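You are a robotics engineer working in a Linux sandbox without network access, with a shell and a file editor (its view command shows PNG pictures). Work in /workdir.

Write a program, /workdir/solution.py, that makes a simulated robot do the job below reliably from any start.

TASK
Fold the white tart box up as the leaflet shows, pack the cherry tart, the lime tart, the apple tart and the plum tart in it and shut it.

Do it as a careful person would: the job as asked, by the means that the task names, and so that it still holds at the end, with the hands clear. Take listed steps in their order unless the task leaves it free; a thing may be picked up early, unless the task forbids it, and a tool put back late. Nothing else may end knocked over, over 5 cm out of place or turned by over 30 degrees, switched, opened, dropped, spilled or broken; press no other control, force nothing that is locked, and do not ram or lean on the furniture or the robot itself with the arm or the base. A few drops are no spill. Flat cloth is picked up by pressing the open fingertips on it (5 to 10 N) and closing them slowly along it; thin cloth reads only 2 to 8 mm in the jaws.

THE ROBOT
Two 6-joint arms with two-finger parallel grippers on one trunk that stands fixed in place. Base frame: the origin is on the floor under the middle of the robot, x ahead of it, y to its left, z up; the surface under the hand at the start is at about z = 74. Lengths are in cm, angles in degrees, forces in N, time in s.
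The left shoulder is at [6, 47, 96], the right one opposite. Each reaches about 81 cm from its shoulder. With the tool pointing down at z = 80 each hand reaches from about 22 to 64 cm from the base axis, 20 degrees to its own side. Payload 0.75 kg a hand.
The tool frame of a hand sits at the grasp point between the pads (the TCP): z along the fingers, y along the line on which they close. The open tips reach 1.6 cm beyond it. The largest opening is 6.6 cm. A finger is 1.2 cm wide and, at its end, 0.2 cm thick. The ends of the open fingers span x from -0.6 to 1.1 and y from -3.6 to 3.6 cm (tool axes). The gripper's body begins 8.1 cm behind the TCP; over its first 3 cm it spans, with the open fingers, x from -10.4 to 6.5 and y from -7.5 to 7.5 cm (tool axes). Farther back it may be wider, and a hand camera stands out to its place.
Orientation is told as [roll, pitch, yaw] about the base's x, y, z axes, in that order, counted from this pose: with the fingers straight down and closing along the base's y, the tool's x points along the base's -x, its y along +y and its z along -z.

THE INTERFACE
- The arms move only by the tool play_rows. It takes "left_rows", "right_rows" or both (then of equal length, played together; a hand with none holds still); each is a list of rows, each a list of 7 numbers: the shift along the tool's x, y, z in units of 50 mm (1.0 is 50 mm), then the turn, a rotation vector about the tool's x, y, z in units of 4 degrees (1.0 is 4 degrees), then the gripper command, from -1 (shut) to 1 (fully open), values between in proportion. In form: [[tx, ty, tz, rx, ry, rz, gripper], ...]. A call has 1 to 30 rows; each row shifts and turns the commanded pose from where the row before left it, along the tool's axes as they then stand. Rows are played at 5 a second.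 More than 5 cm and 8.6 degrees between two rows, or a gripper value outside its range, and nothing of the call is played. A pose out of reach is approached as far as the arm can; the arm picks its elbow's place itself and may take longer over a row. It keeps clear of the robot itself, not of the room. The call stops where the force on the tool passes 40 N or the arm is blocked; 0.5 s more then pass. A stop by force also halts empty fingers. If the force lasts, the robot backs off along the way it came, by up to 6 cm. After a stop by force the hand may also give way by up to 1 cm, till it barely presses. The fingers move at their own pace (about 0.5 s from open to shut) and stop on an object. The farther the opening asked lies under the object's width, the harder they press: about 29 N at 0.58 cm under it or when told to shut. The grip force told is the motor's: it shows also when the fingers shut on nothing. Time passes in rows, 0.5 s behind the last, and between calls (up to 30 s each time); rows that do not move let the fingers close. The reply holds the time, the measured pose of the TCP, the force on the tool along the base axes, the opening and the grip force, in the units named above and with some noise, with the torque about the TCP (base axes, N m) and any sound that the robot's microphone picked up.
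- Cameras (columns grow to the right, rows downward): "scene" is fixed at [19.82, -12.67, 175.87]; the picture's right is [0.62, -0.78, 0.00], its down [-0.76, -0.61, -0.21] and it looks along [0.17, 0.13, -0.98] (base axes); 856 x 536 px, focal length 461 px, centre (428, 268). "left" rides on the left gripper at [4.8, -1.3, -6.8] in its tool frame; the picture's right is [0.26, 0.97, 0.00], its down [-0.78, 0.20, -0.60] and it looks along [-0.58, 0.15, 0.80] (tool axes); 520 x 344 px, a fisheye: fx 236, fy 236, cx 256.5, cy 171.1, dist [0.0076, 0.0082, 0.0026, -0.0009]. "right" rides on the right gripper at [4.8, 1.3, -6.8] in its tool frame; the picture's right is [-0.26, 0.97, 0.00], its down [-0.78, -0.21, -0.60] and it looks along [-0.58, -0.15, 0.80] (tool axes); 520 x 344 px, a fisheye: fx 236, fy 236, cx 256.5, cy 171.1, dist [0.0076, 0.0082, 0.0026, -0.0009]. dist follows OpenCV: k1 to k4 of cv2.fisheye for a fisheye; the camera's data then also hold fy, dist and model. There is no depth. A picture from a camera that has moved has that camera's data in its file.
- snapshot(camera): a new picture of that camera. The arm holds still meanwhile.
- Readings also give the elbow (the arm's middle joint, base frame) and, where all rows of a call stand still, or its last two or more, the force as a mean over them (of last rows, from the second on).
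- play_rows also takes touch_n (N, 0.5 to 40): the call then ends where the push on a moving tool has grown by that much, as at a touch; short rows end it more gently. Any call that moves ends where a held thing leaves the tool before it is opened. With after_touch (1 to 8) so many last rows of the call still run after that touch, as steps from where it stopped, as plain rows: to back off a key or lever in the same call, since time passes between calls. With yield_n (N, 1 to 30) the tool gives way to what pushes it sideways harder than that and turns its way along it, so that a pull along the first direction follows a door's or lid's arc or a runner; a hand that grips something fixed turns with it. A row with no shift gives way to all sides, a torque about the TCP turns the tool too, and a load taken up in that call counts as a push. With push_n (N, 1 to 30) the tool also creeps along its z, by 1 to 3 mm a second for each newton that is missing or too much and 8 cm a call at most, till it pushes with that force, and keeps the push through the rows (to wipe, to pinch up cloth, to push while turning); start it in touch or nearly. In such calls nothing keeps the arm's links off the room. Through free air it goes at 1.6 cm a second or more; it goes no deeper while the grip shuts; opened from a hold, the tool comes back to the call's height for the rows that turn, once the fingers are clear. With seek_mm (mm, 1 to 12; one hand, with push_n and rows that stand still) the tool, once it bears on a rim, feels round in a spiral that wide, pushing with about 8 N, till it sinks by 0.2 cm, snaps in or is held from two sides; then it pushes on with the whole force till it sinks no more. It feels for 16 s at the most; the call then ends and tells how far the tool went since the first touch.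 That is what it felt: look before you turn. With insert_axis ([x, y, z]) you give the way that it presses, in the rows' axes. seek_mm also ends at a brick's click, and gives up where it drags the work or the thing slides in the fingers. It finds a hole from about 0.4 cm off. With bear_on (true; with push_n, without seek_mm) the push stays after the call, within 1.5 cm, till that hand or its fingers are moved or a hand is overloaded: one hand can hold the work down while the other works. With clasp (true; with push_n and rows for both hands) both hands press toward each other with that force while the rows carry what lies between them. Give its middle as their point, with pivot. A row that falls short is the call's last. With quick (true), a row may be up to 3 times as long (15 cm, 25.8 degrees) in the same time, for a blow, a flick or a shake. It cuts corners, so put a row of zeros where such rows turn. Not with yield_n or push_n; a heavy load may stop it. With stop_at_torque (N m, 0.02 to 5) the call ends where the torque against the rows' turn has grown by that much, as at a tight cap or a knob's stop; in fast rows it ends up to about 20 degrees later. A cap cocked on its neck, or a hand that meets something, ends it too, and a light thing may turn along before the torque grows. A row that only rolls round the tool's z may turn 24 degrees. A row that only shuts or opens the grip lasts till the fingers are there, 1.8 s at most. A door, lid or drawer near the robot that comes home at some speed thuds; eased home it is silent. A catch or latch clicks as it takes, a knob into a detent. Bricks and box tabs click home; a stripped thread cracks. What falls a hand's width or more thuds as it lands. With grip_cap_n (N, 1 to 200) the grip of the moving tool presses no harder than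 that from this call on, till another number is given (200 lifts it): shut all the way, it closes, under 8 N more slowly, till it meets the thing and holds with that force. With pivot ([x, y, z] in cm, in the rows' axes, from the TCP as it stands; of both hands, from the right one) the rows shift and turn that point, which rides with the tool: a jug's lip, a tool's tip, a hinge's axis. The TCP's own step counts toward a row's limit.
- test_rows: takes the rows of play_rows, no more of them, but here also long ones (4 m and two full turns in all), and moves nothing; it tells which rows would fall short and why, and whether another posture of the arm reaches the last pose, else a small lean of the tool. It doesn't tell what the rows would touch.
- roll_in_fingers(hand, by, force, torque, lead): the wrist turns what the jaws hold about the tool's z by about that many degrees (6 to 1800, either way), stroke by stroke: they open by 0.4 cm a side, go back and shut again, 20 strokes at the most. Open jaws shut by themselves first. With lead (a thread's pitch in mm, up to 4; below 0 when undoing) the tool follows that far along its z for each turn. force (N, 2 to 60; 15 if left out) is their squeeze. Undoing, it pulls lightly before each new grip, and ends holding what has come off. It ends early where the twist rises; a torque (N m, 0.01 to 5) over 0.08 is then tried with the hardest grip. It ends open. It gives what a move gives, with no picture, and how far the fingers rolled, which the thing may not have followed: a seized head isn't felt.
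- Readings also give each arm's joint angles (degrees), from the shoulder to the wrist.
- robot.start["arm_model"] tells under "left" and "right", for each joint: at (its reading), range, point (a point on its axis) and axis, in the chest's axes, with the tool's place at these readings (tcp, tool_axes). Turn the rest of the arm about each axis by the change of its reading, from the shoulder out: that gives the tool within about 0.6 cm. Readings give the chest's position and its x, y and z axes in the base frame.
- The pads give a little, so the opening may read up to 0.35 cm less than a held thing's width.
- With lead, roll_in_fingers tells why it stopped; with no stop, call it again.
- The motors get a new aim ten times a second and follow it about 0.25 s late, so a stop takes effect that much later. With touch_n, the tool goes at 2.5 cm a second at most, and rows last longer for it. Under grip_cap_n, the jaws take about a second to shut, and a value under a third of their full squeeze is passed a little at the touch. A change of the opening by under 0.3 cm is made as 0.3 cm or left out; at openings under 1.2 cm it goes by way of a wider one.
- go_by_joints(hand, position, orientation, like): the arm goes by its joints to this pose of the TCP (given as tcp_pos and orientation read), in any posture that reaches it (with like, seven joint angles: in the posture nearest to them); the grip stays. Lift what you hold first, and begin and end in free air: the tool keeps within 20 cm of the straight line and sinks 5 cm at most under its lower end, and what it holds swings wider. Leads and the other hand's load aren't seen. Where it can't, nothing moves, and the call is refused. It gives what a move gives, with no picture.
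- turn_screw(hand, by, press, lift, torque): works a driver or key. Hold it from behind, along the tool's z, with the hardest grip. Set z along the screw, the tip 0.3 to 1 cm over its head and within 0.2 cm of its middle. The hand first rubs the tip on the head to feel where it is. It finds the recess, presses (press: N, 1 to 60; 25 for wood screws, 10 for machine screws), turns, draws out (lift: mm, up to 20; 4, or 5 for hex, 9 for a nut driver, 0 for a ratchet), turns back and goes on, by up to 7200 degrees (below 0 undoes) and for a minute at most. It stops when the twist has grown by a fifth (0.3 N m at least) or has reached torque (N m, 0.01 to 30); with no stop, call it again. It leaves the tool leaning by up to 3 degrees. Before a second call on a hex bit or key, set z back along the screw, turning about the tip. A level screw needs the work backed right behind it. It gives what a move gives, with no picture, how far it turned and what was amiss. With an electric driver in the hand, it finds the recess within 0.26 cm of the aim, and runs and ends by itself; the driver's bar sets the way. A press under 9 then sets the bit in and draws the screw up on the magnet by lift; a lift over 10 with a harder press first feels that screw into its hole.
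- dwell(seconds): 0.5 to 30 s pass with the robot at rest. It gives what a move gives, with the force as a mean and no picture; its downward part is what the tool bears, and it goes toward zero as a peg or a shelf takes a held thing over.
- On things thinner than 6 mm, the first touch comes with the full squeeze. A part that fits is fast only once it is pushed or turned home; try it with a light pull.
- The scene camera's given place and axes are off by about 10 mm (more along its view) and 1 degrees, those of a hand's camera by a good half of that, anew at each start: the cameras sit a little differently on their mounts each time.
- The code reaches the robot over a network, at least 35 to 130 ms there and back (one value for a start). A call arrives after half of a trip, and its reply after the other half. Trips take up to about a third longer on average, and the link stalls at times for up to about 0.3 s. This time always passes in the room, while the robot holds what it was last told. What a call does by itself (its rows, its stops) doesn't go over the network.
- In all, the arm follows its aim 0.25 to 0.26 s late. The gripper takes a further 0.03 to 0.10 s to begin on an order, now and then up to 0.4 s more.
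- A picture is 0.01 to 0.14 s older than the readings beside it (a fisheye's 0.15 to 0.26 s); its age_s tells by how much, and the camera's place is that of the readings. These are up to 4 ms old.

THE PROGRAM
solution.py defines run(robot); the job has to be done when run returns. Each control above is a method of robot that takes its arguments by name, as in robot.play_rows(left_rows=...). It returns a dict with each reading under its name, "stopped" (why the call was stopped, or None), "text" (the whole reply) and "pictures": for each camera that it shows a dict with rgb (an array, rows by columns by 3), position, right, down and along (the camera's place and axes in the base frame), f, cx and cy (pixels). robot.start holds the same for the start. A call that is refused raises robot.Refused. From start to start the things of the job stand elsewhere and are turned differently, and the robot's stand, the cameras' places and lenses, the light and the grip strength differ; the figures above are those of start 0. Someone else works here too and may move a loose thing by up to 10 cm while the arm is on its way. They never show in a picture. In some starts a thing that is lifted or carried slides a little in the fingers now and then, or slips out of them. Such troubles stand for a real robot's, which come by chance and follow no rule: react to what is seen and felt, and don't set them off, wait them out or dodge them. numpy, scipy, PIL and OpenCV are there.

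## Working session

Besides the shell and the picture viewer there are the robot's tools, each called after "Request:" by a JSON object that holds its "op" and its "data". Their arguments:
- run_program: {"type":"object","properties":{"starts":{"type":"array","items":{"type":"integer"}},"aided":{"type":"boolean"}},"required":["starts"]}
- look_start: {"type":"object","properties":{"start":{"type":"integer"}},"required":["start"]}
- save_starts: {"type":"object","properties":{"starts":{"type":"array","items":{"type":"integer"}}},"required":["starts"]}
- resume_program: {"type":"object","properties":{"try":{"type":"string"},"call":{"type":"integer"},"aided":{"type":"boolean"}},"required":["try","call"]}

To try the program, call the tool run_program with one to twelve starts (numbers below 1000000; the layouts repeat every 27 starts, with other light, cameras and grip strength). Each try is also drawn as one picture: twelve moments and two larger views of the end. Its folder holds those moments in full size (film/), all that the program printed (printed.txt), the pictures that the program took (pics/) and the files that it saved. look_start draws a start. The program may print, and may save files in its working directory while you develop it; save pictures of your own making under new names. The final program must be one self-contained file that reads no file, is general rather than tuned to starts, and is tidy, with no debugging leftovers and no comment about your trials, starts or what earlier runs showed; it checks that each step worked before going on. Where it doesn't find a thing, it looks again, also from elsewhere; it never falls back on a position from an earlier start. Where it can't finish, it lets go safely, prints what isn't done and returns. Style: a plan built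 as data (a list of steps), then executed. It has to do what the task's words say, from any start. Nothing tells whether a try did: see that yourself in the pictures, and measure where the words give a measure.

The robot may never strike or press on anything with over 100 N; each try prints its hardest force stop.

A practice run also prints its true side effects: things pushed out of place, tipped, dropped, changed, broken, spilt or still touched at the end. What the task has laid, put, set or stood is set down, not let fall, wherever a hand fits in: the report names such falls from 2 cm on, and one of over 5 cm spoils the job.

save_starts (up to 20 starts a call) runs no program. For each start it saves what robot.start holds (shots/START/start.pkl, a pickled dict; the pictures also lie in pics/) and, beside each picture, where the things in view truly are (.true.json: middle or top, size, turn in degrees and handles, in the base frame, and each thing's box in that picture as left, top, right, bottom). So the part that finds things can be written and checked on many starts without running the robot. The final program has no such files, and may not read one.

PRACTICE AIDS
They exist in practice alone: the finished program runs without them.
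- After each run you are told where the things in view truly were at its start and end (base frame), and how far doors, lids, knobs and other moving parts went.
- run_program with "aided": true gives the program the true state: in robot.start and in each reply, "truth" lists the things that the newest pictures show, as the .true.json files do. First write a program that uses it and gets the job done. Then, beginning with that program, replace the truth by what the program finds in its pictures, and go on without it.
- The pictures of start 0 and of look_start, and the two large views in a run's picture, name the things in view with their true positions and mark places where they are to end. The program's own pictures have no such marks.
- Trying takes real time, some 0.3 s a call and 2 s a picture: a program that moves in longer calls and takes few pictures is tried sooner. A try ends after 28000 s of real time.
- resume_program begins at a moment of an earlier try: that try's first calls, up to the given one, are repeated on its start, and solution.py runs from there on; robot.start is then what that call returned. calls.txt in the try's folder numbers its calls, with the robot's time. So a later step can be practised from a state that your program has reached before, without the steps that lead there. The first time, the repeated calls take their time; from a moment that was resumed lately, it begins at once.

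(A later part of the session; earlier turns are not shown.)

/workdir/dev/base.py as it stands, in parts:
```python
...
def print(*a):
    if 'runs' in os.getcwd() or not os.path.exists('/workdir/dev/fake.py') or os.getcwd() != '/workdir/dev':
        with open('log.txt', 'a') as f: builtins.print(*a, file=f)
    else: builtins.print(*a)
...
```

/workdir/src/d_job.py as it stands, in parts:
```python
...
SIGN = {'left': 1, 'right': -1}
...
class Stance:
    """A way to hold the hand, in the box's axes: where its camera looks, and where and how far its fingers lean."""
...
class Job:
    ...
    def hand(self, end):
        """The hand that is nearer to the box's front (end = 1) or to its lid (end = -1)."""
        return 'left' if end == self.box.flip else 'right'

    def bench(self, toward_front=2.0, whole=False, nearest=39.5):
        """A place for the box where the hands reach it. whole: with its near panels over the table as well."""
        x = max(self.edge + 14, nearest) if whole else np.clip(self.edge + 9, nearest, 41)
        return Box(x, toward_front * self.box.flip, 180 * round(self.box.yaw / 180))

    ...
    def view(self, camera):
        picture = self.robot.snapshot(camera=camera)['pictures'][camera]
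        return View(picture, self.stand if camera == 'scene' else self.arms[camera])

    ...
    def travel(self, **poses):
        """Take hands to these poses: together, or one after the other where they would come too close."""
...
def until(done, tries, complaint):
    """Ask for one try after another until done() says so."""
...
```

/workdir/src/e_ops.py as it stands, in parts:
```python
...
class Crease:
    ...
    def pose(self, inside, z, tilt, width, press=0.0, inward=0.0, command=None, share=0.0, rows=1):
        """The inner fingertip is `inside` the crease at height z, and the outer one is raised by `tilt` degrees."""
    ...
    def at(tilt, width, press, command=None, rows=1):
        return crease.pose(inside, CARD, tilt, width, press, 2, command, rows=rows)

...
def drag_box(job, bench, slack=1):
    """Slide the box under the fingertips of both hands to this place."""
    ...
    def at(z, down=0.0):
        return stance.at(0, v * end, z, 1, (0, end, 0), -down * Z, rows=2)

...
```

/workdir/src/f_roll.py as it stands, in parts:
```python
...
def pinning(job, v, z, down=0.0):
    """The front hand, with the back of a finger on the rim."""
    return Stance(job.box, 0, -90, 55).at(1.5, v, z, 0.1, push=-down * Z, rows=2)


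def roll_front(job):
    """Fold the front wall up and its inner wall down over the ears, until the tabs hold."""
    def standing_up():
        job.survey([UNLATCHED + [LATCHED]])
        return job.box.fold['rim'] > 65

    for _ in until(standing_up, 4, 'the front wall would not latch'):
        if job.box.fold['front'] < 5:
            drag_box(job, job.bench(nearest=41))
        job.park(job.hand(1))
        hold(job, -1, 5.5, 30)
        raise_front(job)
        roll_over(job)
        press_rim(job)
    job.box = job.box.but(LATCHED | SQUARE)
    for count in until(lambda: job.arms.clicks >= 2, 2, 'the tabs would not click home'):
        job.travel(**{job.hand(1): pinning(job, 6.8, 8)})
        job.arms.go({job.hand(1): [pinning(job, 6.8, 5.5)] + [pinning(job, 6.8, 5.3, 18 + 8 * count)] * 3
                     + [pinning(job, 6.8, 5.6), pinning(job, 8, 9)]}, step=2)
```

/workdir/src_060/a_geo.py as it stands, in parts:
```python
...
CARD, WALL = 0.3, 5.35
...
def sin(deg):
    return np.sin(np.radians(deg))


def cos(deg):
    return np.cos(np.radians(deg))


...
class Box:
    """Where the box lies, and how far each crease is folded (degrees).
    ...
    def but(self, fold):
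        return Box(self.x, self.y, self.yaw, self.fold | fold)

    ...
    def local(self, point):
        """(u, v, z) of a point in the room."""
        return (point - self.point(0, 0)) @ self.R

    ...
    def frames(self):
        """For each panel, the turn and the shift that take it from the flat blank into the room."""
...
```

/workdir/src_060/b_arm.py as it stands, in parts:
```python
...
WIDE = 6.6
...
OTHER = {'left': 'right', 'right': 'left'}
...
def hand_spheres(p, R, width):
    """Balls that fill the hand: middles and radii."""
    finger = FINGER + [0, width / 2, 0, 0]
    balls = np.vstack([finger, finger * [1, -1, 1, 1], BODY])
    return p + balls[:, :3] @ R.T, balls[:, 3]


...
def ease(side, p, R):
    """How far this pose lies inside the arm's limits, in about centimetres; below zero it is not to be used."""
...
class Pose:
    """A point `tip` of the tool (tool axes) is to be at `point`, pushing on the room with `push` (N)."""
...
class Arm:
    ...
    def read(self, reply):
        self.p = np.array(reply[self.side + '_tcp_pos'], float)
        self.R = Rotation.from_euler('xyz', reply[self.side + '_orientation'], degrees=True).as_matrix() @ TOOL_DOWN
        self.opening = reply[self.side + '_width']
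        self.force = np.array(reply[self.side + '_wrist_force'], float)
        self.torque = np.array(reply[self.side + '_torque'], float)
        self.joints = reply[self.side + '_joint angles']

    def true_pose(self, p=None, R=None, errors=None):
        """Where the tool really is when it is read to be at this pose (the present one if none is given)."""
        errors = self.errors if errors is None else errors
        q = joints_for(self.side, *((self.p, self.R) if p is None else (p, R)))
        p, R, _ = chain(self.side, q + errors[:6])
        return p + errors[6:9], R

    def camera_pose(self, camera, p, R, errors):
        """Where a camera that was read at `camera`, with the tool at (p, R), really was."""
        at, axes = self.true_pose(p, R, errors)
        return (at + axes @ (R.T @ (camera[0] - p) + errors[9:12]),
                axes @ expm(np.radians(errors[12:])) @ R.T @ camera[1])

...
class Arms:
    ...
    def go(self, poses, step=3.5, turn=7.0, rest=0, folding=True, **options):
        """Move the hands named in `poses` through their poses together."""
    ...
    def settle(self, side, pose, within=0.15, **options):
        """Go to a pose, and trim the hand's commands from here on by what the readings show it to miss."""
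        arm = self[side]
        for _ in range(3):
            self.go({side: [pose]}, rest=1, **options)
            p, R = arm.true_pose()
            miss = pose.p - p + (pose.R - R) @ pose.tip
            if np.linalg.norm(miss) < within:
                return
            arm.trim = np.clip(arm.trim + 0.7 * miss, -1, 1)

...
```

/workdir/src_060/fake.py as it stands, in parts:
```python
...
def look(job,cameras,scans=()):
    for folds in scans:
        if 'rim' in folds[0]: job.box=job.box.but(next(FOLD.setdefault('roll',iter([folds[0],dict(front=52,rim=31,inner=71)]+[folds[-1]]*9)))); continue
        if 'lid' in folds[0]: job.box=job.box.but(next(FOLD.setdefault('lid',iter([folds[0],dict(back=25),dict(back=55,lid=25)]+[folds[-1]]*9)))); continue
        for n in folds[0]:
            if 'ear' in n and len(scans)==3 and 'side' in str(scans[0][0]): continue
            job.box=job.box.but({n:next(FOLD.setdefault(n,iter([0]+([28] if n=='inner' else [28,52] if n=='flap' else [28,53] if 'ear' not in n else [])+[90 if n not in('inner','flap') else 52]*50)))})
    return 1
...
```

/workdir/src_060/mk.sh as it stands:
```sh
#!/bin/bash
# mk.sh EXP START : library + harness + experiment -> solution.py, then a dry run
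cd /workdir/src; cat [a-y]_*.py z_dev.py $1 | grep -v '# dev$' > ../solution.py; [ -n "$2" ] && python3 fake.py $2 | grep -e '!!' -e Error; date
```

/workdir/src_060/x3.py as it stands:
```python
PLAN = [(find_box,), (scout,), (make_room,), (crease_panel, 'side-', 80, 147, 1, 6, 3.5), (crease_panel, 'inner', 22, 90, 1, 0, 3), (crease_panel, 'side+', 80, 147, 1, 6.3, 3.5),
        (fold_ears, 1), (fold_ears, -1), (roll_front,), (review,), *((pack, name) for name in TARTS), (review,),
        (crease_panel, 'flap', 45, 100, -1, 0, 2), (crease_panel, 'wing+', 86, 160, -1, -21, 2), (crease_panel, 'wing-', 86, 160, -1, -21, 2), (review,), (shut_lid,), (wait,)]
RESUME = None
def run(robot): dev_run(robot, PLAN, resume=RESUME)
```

```bash
cd /workdir/src; python3 - <<'E'
import re
s=open('e_ops.py').read()
s=re.sub(r'def \w+\(rest\):\n(    .*\n)+\n\n','',s)
open('e_ops.py','w').write(s)
s=open('b_arm.py').read()
s=s.replace('''    def camera_pose(self, camera, p, R, errors):''','''    def miss(self, pose):
        """The way from where the tool's tip is to where this pose has it."""
        p, R = self.true_pose()
        return pose.p - p + (pose.R - R) @ pose.tip

    def camera_pose(self, camera, p, R, errors):''')
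s=s.replace('''            p, R = arm.true_pose()
            miss = pose.p - p + (pose.R - R) @ pose.tip
''','''            miss = arm.miss(pose)
''')
open('b_arm.py','w').write(s)
E
cat > h_lid.py <<'E'
from g_pack import *  # dev


# ---------------------------------------------------------------- the lid

TUCK = 112
LID_REACH = 20.35    # from the back wall's crease to the flap's, with both flat
SHUT = {'back': 89, 'lid': 92, 'flap': 87}


def lid_folds(job):
    """Folds of the back wall, the lid and its flap to try."""
    flap = np.clip(job.box.fold['flap'], 45, 60)
    open_ones = [{'back': back, 'lid': lid, 'flap': flap} for back in range(0, 91, 10)
                 for lid in range(-36, min(back + 25, 73), 12) if lid >= -back - 4 and (lid >= 0 or back < 60)]
    return open_ones + [{'back': 85, 'lid': lid, 'flap': flap} for lid, flap in ((77, 92), (84, 92), (84, 40), (90, 10))] + [SHUT]


def lid_angle(box):
    """How far the lid's end has come round the back wall's crease."""
    R, t = box.frames['lid']
    _, v, z = box.local(R @ [0, -28.5, 0] + t)
    return np.degrees(np.arctan2(z, -8.15 - v))


def pin_rim(job, other):
    """Pin the box by its rim, and bring the back hand to the pose `other`."""
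    front = job.hand(1)
    job.travel(**{front: pinning(job, 6.8, 8), OTHER[front]: other})
    job.arms.go({front: [pinning(job, 6.8, 5.4), pinning(job, 6.8, 5.2, 14)]}, step=2, rest=1)


def raise_lid(job):
    """Swing the lid up by a wing, so that it stays high enough for a finger to get under it."""
    front, back = job.hand(1), job.hand(-1)
    start, top, end = np.array([[job.box.fold['back'], job.box.fold['lid']], [78, 4], [28, 0]])

    def on_wing(folds, width, out=0.0):
        wall, lid, depth = folds[0], sum(folds), 2.0 + out
        return Stance(job.box, 90, 90, max(44 - lid, -25)).at(
            -7.65, -8.15 - 5.1 * cos(wall) - 9.5 * cos(lid) + depth * sin(lid),
            CARD / 2 + 5.1 * sin(wall) + 9.5 * sin(lid) + depth * cos(lid), width)

    pin_rim(job, on_wing(start, 3, 5))
    job.arms.go({back: [on_wing(start, 3)]}, step=2, rest=1)
    job.arms.go({back: [on_wing(start, 0)] * 5 + [on_wing(folds, 0) for folds in np.linspace(start, top, 17)]},
                rest=2, grip_cap_n=14)
    job.view(front)  # log
    job.arms.go({back: [on_wing(folds, 0) for folds in np.linspace(top, end, 8)] + [on_wing(end, 2.5)] * 3
                 + [on_wing(end, 2.5, 4)]})
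    job.view(front)  # log
    job.arms.go({front: [pinning(job, 6.8, 5.6), pinning(job, 8, 9)]}, step=2)
    job.box = job.box.but({'back': 25, 'lid': 0})


def pusher(job, v, z, lean, width, push=(0, 0, 0), u=-1.5):
    """The back hand, with its upper fingertip at (v, z)."""
    return Stance(job.box, 0, 90, lean).at(u, v, z, width, (0, 1, 0), push)


def closing(job, angle, behind=0.0, above=0.0):
    """The back hand with one finger behind the back wall and the other on the lid, which is folded by this angle."""
    return pusher(job, -8.3 + 6.1 * sin(angle) - behind, WALL + 6.1 * cos(angle) + above, min(93 - angle, 60), 6.4,
                  (0, 1.5 * cos(angle), -1.5 * sin(angle)))


def swing_lid(job):
    """Push the back wall upright and the lid most of the way over, while the front hand pins the box."""
    back, start = job.hand(-1), lid_angle(job.box)

    def lifting(radius, angle, along, lean, width):
        return pusher(job, -8.15 - radius * cos(angle), CARD / 2 + radius * sin(angle), lean, width,
                      (0, along * sin(angle), along * cos(angle)))

    def under_edge(angle, lean, off=0.0):
        slope = lean - 18
        return pusher(job, -8.15 - LID_REACH * cos(angle) + 3.5 * sin(slope) - off,
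                      LID_REACH * sin(angle) - 3.5 * cos(slope) + 0.6 * off, lean, 0.1, u=-3)

    if start < 42:
        way = [under_edge(start, 32, 3), under_edge(start, 45, 0.9), under_edge(start + 3, 47), under_edge((start + 49) / 2, 48),
               under_edge(46, 48), lifting(17, 52, 1.5, 48, 3)]
    else:
        way = [lifting(17, min(start - 15, 55), 0, 48, 3)]
    way += [lifting(15, 65, 2, 52, 6.4), lifting(13, 78, 2, 56, 6.4)] + [closing(job, angle) for angle in (0, 15, 30)]
    pin_rim(job, Pose(way[0].p, way[0].R, (0, 0, 2), way[0].width))
    job.arms.go({back: way}, step=1.5, grip_cap_n=200)
    job.view(OTHER[back])  # log
    job.arms.go({back: [closing(job, angle) for angle in (38, 46, 54, 61)]}, step=1)
    job.view(OTHER[back])  # log
    job.arms.go({OTHER[back]: [pinning(job, 6.8, 5.9), pinning(job, 12, 7.5), pinning(job, 13, 13)]}, step=2)


def cover_lid(job, angle):
    """Bring the back hand onto a lid that is nearly down."""
    back = job.hand(-1)
    job.travel(**{back: closing(job, angle, 2, 4), OTHER[back]: pinning(job, 13, 13)})
    job.arms.go({back: [closing(job, angle, 2), closing(job, angle)]}, step=1, grip_cap_n=200)


def tuck_flap(job, start):
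    """Pinch the flap in toward the lid, which is folded by `start`, and lead it down behind the front wall."""
    front, back, flap = job.hand(1), job.hand(-1), min(job.box.fold['flap'], 90)

    def tucking(angle, fold, inward=0.0, above=0.0):
        def on_lid(s, out):
            return np.array([-8.15 + s * sin(angle) - out * cos(angle) - inward, 5.25 + s * cos(angle) + out * sin(angle) + above])
        upper = on_lid(np.interp(fold, (70, 110), (14.3, 13.7)), CARD / 2)
        lower = on_lid(15.25 + 2.5 * cos(fold) + CARD / 2 * sin(fold), CARD / 2 * cos(fold) - 2.5 * sin(fold))
        across = lower - upper
        lean = np.degrees(np.arctan2(-across[1], across[0]))
        return Stance(job.box, 0, -90, lean).at(1.5, *lower, np.linalg.norm(across), (0, 1, 0),
                                                (0, -1.5 * (inward > 0), -1.0 * (above == 0)))

    job.arms.go({front: [tucking(start, flap, above=4.5)]}, step=2, rest=2)
    job.view(front)  # log
    job.arms.go({front: [tucking(start - 2, flap, above=1), tucking(start, flap)]}, step=1)
    job.view(back)  # log
    job.arms.go({front: [tucking(start, *both) for both in np.linspace((flap, 0), (TUCK, 0.5), 5)[1:]]}, step=0.5)
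    for inward in (0.5, 1.0, 1.5):
        job.arms.settle(front, tucking(max(start, 69), TUCK, inward), within=0.25, step=0.5)
        job.view(back)  # log
        tucked = tucking(78, TUCK - 4, inward)
        job.arms.go({front: [tucking(max(start, 73), TUCK, inward), tucked],
                     back: [closing(job, max(start - 4, 66)), closing(job, 72)]}, step=0.5, rest=1)
        job.view(back)  # log
        went_in = job.arms[front].miss(tucked)[2] > -0.7
        job.arms.go({back: [closing(job, 80 if went_in else 62)]}, step=0.5)
        if went_in:
            break
    job.arms.go({front: [Pose(tucked.p, tucked.R, (0, 0, 2)), Pose(tucked.p, tucked.R, (0, 0, 6))]}, step=1)
    job.arms[front].trim = np.zeros(3)
    job.view(front)  # log
    return went_in


def press_lid(job):
    """Press the lid home, its flap being in."""
    front, back = job.hand(1), job.hand(-1)

    def pressing(z, down=0.0):
        return Stance(job.box, 0, -90, 28).at(1.5, 6.0, z, 0.1, push=-down * Z, rows=3)

    job.arms.go({back: [closing(job, 85), closing(job, 90), closing(job, 90)]}, step=0.3)
    job.view(front)  # log
    job.arms.go({front: [pressing(9.5), pressing(6.5), pressing(5.2, 4)]}, step=1, touch_n=18)
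    job.view(back)  # log
    job.arms.go({front: [pressing(5.6), pressing(12)]}, step=2)


def shut_lid(job):
    """Bring the lid over and tuck its flap in, until it stays shut."""
    def shut():
        job.travel(**{job.hand(1): Stance(job.box, -90, -90, 25).at(-2, 17, 13, WIDE),
                      job.hand(-1): Stance(job.box, 50, 50, 10).at(-11, -24, 19, WIDE)})
        job.look([job.view(side) for side in SIGN], [lid_folds(job)])
        return job.box.fold['back'] + job.box.fold['lid'] > 174 and job.box.fold['flap'] > 65

    for _ in until(shut, 6, 'the lid would not stay shut'):
        over = job.box.fold['back'] + job.box.fold['lid'] - 90
        if lid_angle(job.box) < 12:
            drag_box(job, job.bench(2.8))
            raise_lid(job)
            continue
        if over < 60:
            swing_lid(job)
        else:
            cover_lid(job, min(over, 72))
        if tuck_flap(job, np.clip(over, 66, 74)):
            press_lid(job)
        job.arms.go({job.hand(-1): [pusher(job, -3, 8, 8, 6.4), pusher(job, -4.5, 12, 10, 6.4)]}, step=2, rest=2)
        job.view(job.hand(-1))  # log
E
sed -i 's/step=1, touch_n=18)/step=1)/' h_lid.py
cat > t41.py <<'E'
from h_lid import *
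np.set_printoptions(precision=1,suppress=True,linewidth=200)
class J: box=Box(40,2.8,0)
for start in (13,20,26):
  for lean,off,a in ((32,3,start),(45,.9,start),(47,0,start+3),(48,0,(start+49)/2)):
    sl=lean-18; p=pusher(J,-8.15-LID_REACH*cos(a)+3.5*sin(sl)-off,LID_REACH*sin(a)-3.5*cos(sl)+.6*off,lean,.1,u=-3)
    m,r=hand_spheres(p.p,p.R,.1); k=(m[:,2]-r<88)&(m[:,0]+r>39.5)
    print(start,lean,'ease %.1f'%ease('right',p.p,p.R),'ymin x>39.5 %.1f'%(m[k,1]-r[k]).min(),'ymin %.1f'%(m[:,1]-r)[m[:,2]-r<88].min(),'zmin body %.1f'%(m[42:,2]-r[42:]).min())
E
python3 t41.py; ./mk.sh x3.py 0; sed -n 1,45p fake.py | grep -n -i -e truth -e fold | head
```

```text
13 32 ease 8.3 ymin x>39.5 -39.8 ymin -40.2 zmin body 81.3
13 45 ease 10.9 ymin x>39.5 -42.0 ymin -42.0 zmin body 77.7
13 47 ease 11.3 ymin x>39.5 -41.2 ymin -41.2 zmin body 77.8
13 48 ease 11.6 ymin x>39.5 -34.8 ymin -35.2 zmin body 82.5
20 32 ease 8.9 ymin x>39.5 -37.5 ymin -39.5 zmin body 83.7
20 45 ease 11.0 ymin x>39.5 -39.2 ymin -39.2 zmin body 80.1
20 47 ease 11.3 ymin x>39.5 -38.2 ymin -38.2 zmin body 80.1
20 48 ease 11.5 ymin x>39.5 -34.1 ymin -34.6 zmin body 83.5
26 32 ease 9.5 ymin x>39.5 -32.2 ymin -38.7 zmin body 85.6
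26 45 ease 11.1 ymin x>39.5 -36.2 ymin -37.0 zmin body 82.0
26 47 ease 11.3 ymin x>39.5 -35.0 ymin -35.6 zmin body 82.1
26 48 ease 11.5 ymin x>39.5 -27.7 ymin -33.9 zmin body 84.4
!! sim time 445.60000000000053
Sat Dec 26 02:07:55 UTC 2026
11:        s.start=shot(N%27); s.start['truth']=list(shot_truth(N%27).values()); s.cur=dict(s.start); s.cur['text']='clock'; s.rows=0
27:FOLD={}
29:    for folds in scans:
30:        if 'rim' in folds[0]: job.box=job.box.but(next(FOLD.setdefault('roll',iter([folds[0],dict(front=52,rim=31,inner=71)]+[folds[-1]]*9)))); continue
31:        if 'lid' in folds[0]: job.box=job.box.but(next(FOLD.setdefault('lid',iter([folds[0],dict(back=25),dict(back=55,lid=25)]+[folds[-1]]*9)))); continue
32:        for n in folds[0]:
34:            job.box=job.box.but({n:next(FOLD.setdefault(n,iter([0]+([28] if n=='inner' else [28,52] if n=='flap' else [28,53] if 'ear' not in n else [])+[90 if n not in('inner','flap') else 52]*50)))})
40:S.Ground.likeness=lambda g,looks,name: np.float32(g.off(np.array(shot_truth(N%27)[name+' tart']['centre']))<.5)
43:def fit(box,*a,**k): return S.Box(*true_flat(shot_truth(N%27))),1
44:S.Job.edge=property(lambda j: min(true_flat(shot_truth(N%27))[0]-17,32), lambda j,v: None); G['fit']=fit; G['search']=lambda box,*a: box
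```

```bash
cd /workdir/src; sed -i 's/lean, 0.1, u=-3)/lean, 0.1, u=-5.5)/' h_lid.py; sed -i 's/u=-3)/u=-5.5)/' t41.py; python3 t41.py | head -8; ./mk.sh x3.py 0;  python3 fake.py 15 | grep -e '!!' -e Error -e FAIL; python3 fake.py 24 | grep -e '!!' -e Error -e FAIL; cat st.py; cat g_pack.py | sed -n 1,140p
```

```text
13 32 ease 7.7 ymin x>39.5 -36.3 ymin -40.2 zmin body 81.3
13 45 ease 10.5 ymin x>39.5 -35.8 ymin -42.0 zmin body 77.7
13 47 ease 10.5 ymin x>39.5 -34.8 ymin -41.2 zmin body 77.8
13 48 ease 10.5 ymin x>39.5 -32.3 ymin -35.2 zmin body 82.5
20 32 ease 8.3 ymin x>39.5 -35.5 ymin -39.5 zmin body 83.7
20 45 ease 10.5 ymin x>39.5 -35.1 ymin -39.2 zmin body 80.1
20 47 ease 10.5 ymin x>39.5 -34.0 ymin -38.2 zmin body 80.1
20 48 ease 10.5 ymin x>39.5 -31.7 ymin -34.6 zmin body 83.5
!! sim time 445.60000000000053
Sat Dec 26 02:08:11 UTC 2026
FAILED the tabs would not click home
FAILED the tabs would not click home
!! sim time 445.4000000000005
FAILED the tabs would not click home
FAILED the tabs would not click home
!! sim time 437.20000000000056
# st.py RUNPREFIX : one line per step
import sys,re,glob
for d in sorted(glob.glob(f'/workdir/runs/{sys.argv[1]}*')):
    print('==',d.split('/')[-1]); T={}; name=None; out=''; box=''
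    for l in open(d+'/log.txt'):
        if l.startswith('STEP'):
            if out: print(out[:330])
            w=l.split(); name=w[7].strip("[',") if len(w)>7 else None; out=f"{w[1]}@{w[4]} {' '.join(w[6:8]).strip(',')}:".replace("['",'').replace("'",'').replace('crease_panel ','').replace('[]','')
        elif 'TRUTH' in l:
            t=l.split('TRUTH')[1]; i=t.index('{'); T=T|{name:0}|eval(t[i:]) if name and eval(t[i:]) else T; b=eval(t[:i]); box=b or box
        elif 'SEE' in l:
            d=eval(l[l.index('{'):l.index('}')+1]); sh=float(l.split()[-1])
            if name in T or name in d: out+=f" {T.get(name,0):.0f}"+(f"(see {d.get(name,0):.0f})" if abs(d.get(name,0)-T.get(name,0))>4 else '')
            else: out+=' .'
            if sh<.55: out+=f'[share {sh}]'
        elif 'stroke' in l: w=l.split(); out+=f" <{w[2]},{w[3]}>"
        elif 'RETRY' in l or 'FAILED' in l or 'left the tool' in l: out+=' !'+l.strip()[:60] if 'left the tool' not in l else ' ~'
        elif 'heard' in l: out+=' *'+re.search(r'heard[^\'"]*',l)[0][6:46]
        elif 'ASIDE' in l: out+=' '+' '.join(l.split()[1:])
        elif 'SET' in l: out+=' set'
    print(out[:330])
from f_roll import *  # dev


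# ---------------------------------------------------------------- the tarts

SLOTS = [(u, v) for u in (3.35, -3.35) for v in (3.1, -3.4)]
GRIP_AT = 0.6    # the fingertips' height over the table as they take a tart
GENTLE = 4.0    # N
HELD, LOOSE = 4.5, 5.8    # the openings that hold a tart and that let it go
KEEP_OFF = 5.0    # from a tart's middle to the blank
LOW, HIGH = 2.4, 6.8    # how far a tart is lifted to pass over another, and over a wall


def scout(job):
    """Look over the table for the tarts, for its near edge and for whatever else stands on it."""
    votes = {name: 0 for name in TARTS if name not in job.packed}
    free = TABLETOP.under([job.box])
    bare = np.zeros_like(free)
    for count, (x, y, camera) in enumerate(((36, 27, -20), (48, 22, 25), (33, 16, -70), (46, 30, -45), (30, 22, 40))):
        job.travel(**{side: Pose([x, y * sign, TABLE + 19], facing(camera * sign), width=WIDE)
                      for side, sign in SIGN.items()})
        for view in map(job.view, ('scene', *SIGN)):
            looks = TABLETOP.looks(view, FILLING)
            for name in votes:
                votes[name] += ramp(TABLETOP.likeness(looks, name), 0.5, 0.9)
            if view.fisheye:
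                bare |= TABLETOP.mean(TABLETOP.looks(view, 0)['table'], 0, 0.8) > 0.6
        missing = [name for name in votes if votes[name].max() < 1.5]
        if count >= 2 and not missing:
            break
    else:
        raise Failed(f'the {missing[0]} tart is not to be seen')
    for name in votes:
        job.tarts[name] = TABLETOP.best(cv2.GaussianBlur(votes[name], (0, 0), 2))
        free |= TABLETOP.off(job.tarts[name]) < TART_RADIUS + 1.5
    free = TABLETOP.mean(free | bare, 0, 1.5) > 0.5
    job.elbow_room = TABLETOP.distance_to(~free)
    if job.edge is None:
        ahead = np.abs(TABLETOP.places[0, :, 1]) < 30
        job.edge = np.percentile(TABLETOP.places[bare[:, ahead].argmax(axis=0), 0, 0], 30)
        log('   EDGE', job.edge)  # log
    log('   TARTS', job.tarts, {name: round(float(v.max()), 1) for name, v in votes.items()})  # log
    cv2.imwrite(f'room{job.robot.n}.png', np.uint8(np.clip(job.elbow_room * 30, 0, 255))[::-1, ::-1])  # log


class Grasp:
    """A hand round a tart, with its fingers leaning the way that its camera looks."""

    def __init__(self, side, look, lean):
        self.side, self.look, self.lean, self.R = side, look, lean, facing(look, look, lean)

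    def at(self, place, lift=0.0, width=WIDE, back=0.0, rows=1):
        rim = TART_HEIGHT - 0.5
        tip = 0.35, 0, TIP_Z - (rim - GRIP_AT) / cos(self.lean) + TIP_HALF * sin(self.lean)
        return Pose(np.r_[place, TABLE + rim + lift] - back * self.R[:, 2], self.R, tip, width, rows=rows)

    def merit(self, job, name, place):
        """How well the hand fits round the tart at this place: below zero it does not."""
        pose = self.at(place)
        least = min(0.9, *(ease(self.side, pose.p + lift * Z, pose.R) - 0.5 for lift in (0, HIGH)))
        if least < -1:
            return least
        middles, radii = map(np.concatenate, zip(*(hand_spheres(pose.p, pose.R, width) for width in (HELD, LOOSE))))
        least = min(least, (job.box.distance(middles, standing(job.box)) - radii).min() + 0.5,
                    (job.box.distance(middles, ('back ear+', 'back ear-')) - radii).min() - 0.4 if standing(job.box) else 1)
        for other in other_tarts(job, name):
            apart = np.maximum(np.linalg.norm(middles[:, :2] - other, axis=1) - TART_RADIUS, middles[:, 2] - TABLE - TART_HEIGHT)
            least = min(least, (apart - radii).min() + 0.1)
        low = ramp(middles[:, 2] - radii - TABLE, 13, 3) * radii
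        crowded = (np.maximum(radii + 1 - TABLETOP.at(job.elbow_room, middles), 0) * low).sum()
        twist = np.abs(joints_for(self.side, pose.p, pose.R)) @ [0, 0, 0, 2, 0, 1]
        return least - max(least, 0) * np.tanh(crowded / 56 + twist / 600)


def other_tarts(job, name):
    return ([place for other, place in job.tarts.items() if other != name]
            + [job.box.point(*slot)[:2] for slot in job.packed.values()])


def best_grasp(job, name, side, lean, place):
    """The merit of the best grasp at this place, and that grasp."""
    toward = place - SHOULDER[side][:2]
    ahead = job.box.yaw + 15 * round((np.degrees(np.arctan2(toward[1], toward[0])) - job.box.yaw) / 15)
    grasps = [Grasp(side, ahead + turn, lean) for turn in range(-90, 91, 15)]
    return max(((grasp.merit(job, name, place), grasp) for grasp in grasps), key=lambda option: option[0])


class Move:
    """The best way for one hand to take a tart and to set it down at one of that hand's goals."""

    def __init__(self, job, name, goals):
        self.name, self.start, highest = name, job.tarts[name], -np.inf
        for side in SIGN:
            for lean in range(0, 41, 5):
                taking, grasp = best_grasp(job, name, side, lean, self.start)
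                for goal in goals[side] if taking > highest else ():
                    setting, ending = best_grasp(job, name, side, lean, goal)
                    rank = (min(taking, setting) + (taking + setting) / 4 - lean / 80
                            - np.linalg.norm(goal - SHOULDER[side][:2]) / 25 + 2)
                    if rank > highest:
                        highest, self.merit = rank, setting if taking > 0 else taking
                        self.grasp, self.ending, self.goal = grasp, ending, goal


def approach(job, name, choose, *arguments):
    """Bring a hand over a tart, and see that it is still there. choose: gives the move from what is known."""
    for _ in range(6):
        move = choose(job, name, *arguments)
        side = move.grasp.side
        job.park(OTHER[side])
        job.travel(**{side: move.grasp.at(move.start, back=7)})
        seen = locate_tart(job.view(side), name, move.start)
        log('   TART', name, side, 'lean', move.grasp.lean, 'looks', round(move.grasp.look), round(move.ending.look), 'merit', round(move.merit, 2), move.start, seen, '->', move.goal)  # log
        if seen is None:
            scout(job)
            continue
        job.tarts[name] = seen
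        if np.linalg.norm(seen - move.start) < 1.2:
            move.start = seen
            return move
    raise Failed(f'the {name} tart is not where it was seen')


def in_box(job, place):
    return np.abs(job.box.local(np.r_[place, TABLE])[:2]).max() < 6


def holds_tart(arm):
    return 3.8 < arm.opening < 5.7


def take(job, move):
    """Close the hand lightly on a tart."""
    grasp, side = move.grasp, move.grasp.side
    job.arms.settle(side, grasp.at(move.start, back=2.2), step=2)
    seen = locate_tart(job.view(side), move.name, move.start, least=0.45)
    if seen is None or np.linalg.norm(seen - move.start) > 0.7:
        raise Stopped(f'the {move.name} tart is not under the hand')
    job.arms.go({side: [grasp.at(move.start)]}, step=0.8, rest=1)
    job.arms.go({side: [grasp.at(move.start, width=0, rows=8)]}, grip_cap_n=GENTLE)Traceback (most recent call last):
  File "/workdir/src/t41.py", line 8, in <module>
    print(start,lean,'ease %.1f'%ease('right',p.p,p.R),'ymin x>39.5 %.1f'%(m[k,1]-r[k]).min(),'ymin %.1f'%(m[:,1]-r)[m[:,2]-r<88].min(),'zmin body %.1f'%(m[42:,2]-r[42:]).min())
                                                                          ~~~~~~~~~~~~~~~~~^^
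    return umr_minimum(a, axis, None, out, keepdims, initial, where)
ValueError: zero-size array to reduction operation minimum which has no identity
```

```bash
cd /workdir/src; python3 - <<'E'
s=open('f_roll.py').read()
s=s.replace('''    for count in until(lambda: job.arms.clicks >= 2, 2, 'the tabs would not click home'):
        job.travel(**{job.hand(1): pinning(job, 6.8, 8)})
        job.arms.go({job.hand(1): [pinning(job, 6.8, 5.5)] + [pinning(job, 6.8, 5.3, 18 + 8 * count)] * 3
                     + [pinning(job, 6.8, 5.6), pinning(job, 8, 9)]}, step=2)
''','''    for force in (18, 26):
        if job.arms.clicks < 2:
            job.travel(**{job.hand(1): pinning(job, 6.8, 8)})
            job.arms.go({job.hand(1): [pinning(job, 6.8, 5.5), *[pinning(job, 6.8, 5.3, force)] * 3,
                                       pinning(job, 6.8, 5.6), pinning(job, 8, 9)]}, step=2)
''')
open('f_roll.py','w').write(s)
E
./mk.sh x3.py 0;  python3 fake.py 15 | grep -e '!!' -e Error -e FAIL; python3 fake.py 24 | grep -e '!!' -e Error -e FAIL; python3 fake.py 5 | grep -e '!!' -e Error -e FAIL
```

```text
!! sim time 865.8000000000004
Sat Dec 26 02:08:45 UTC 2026
!! sim time 837.4000000000007
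!! sim time 812.8000000000006
!! sim time 835.6000000000007
```

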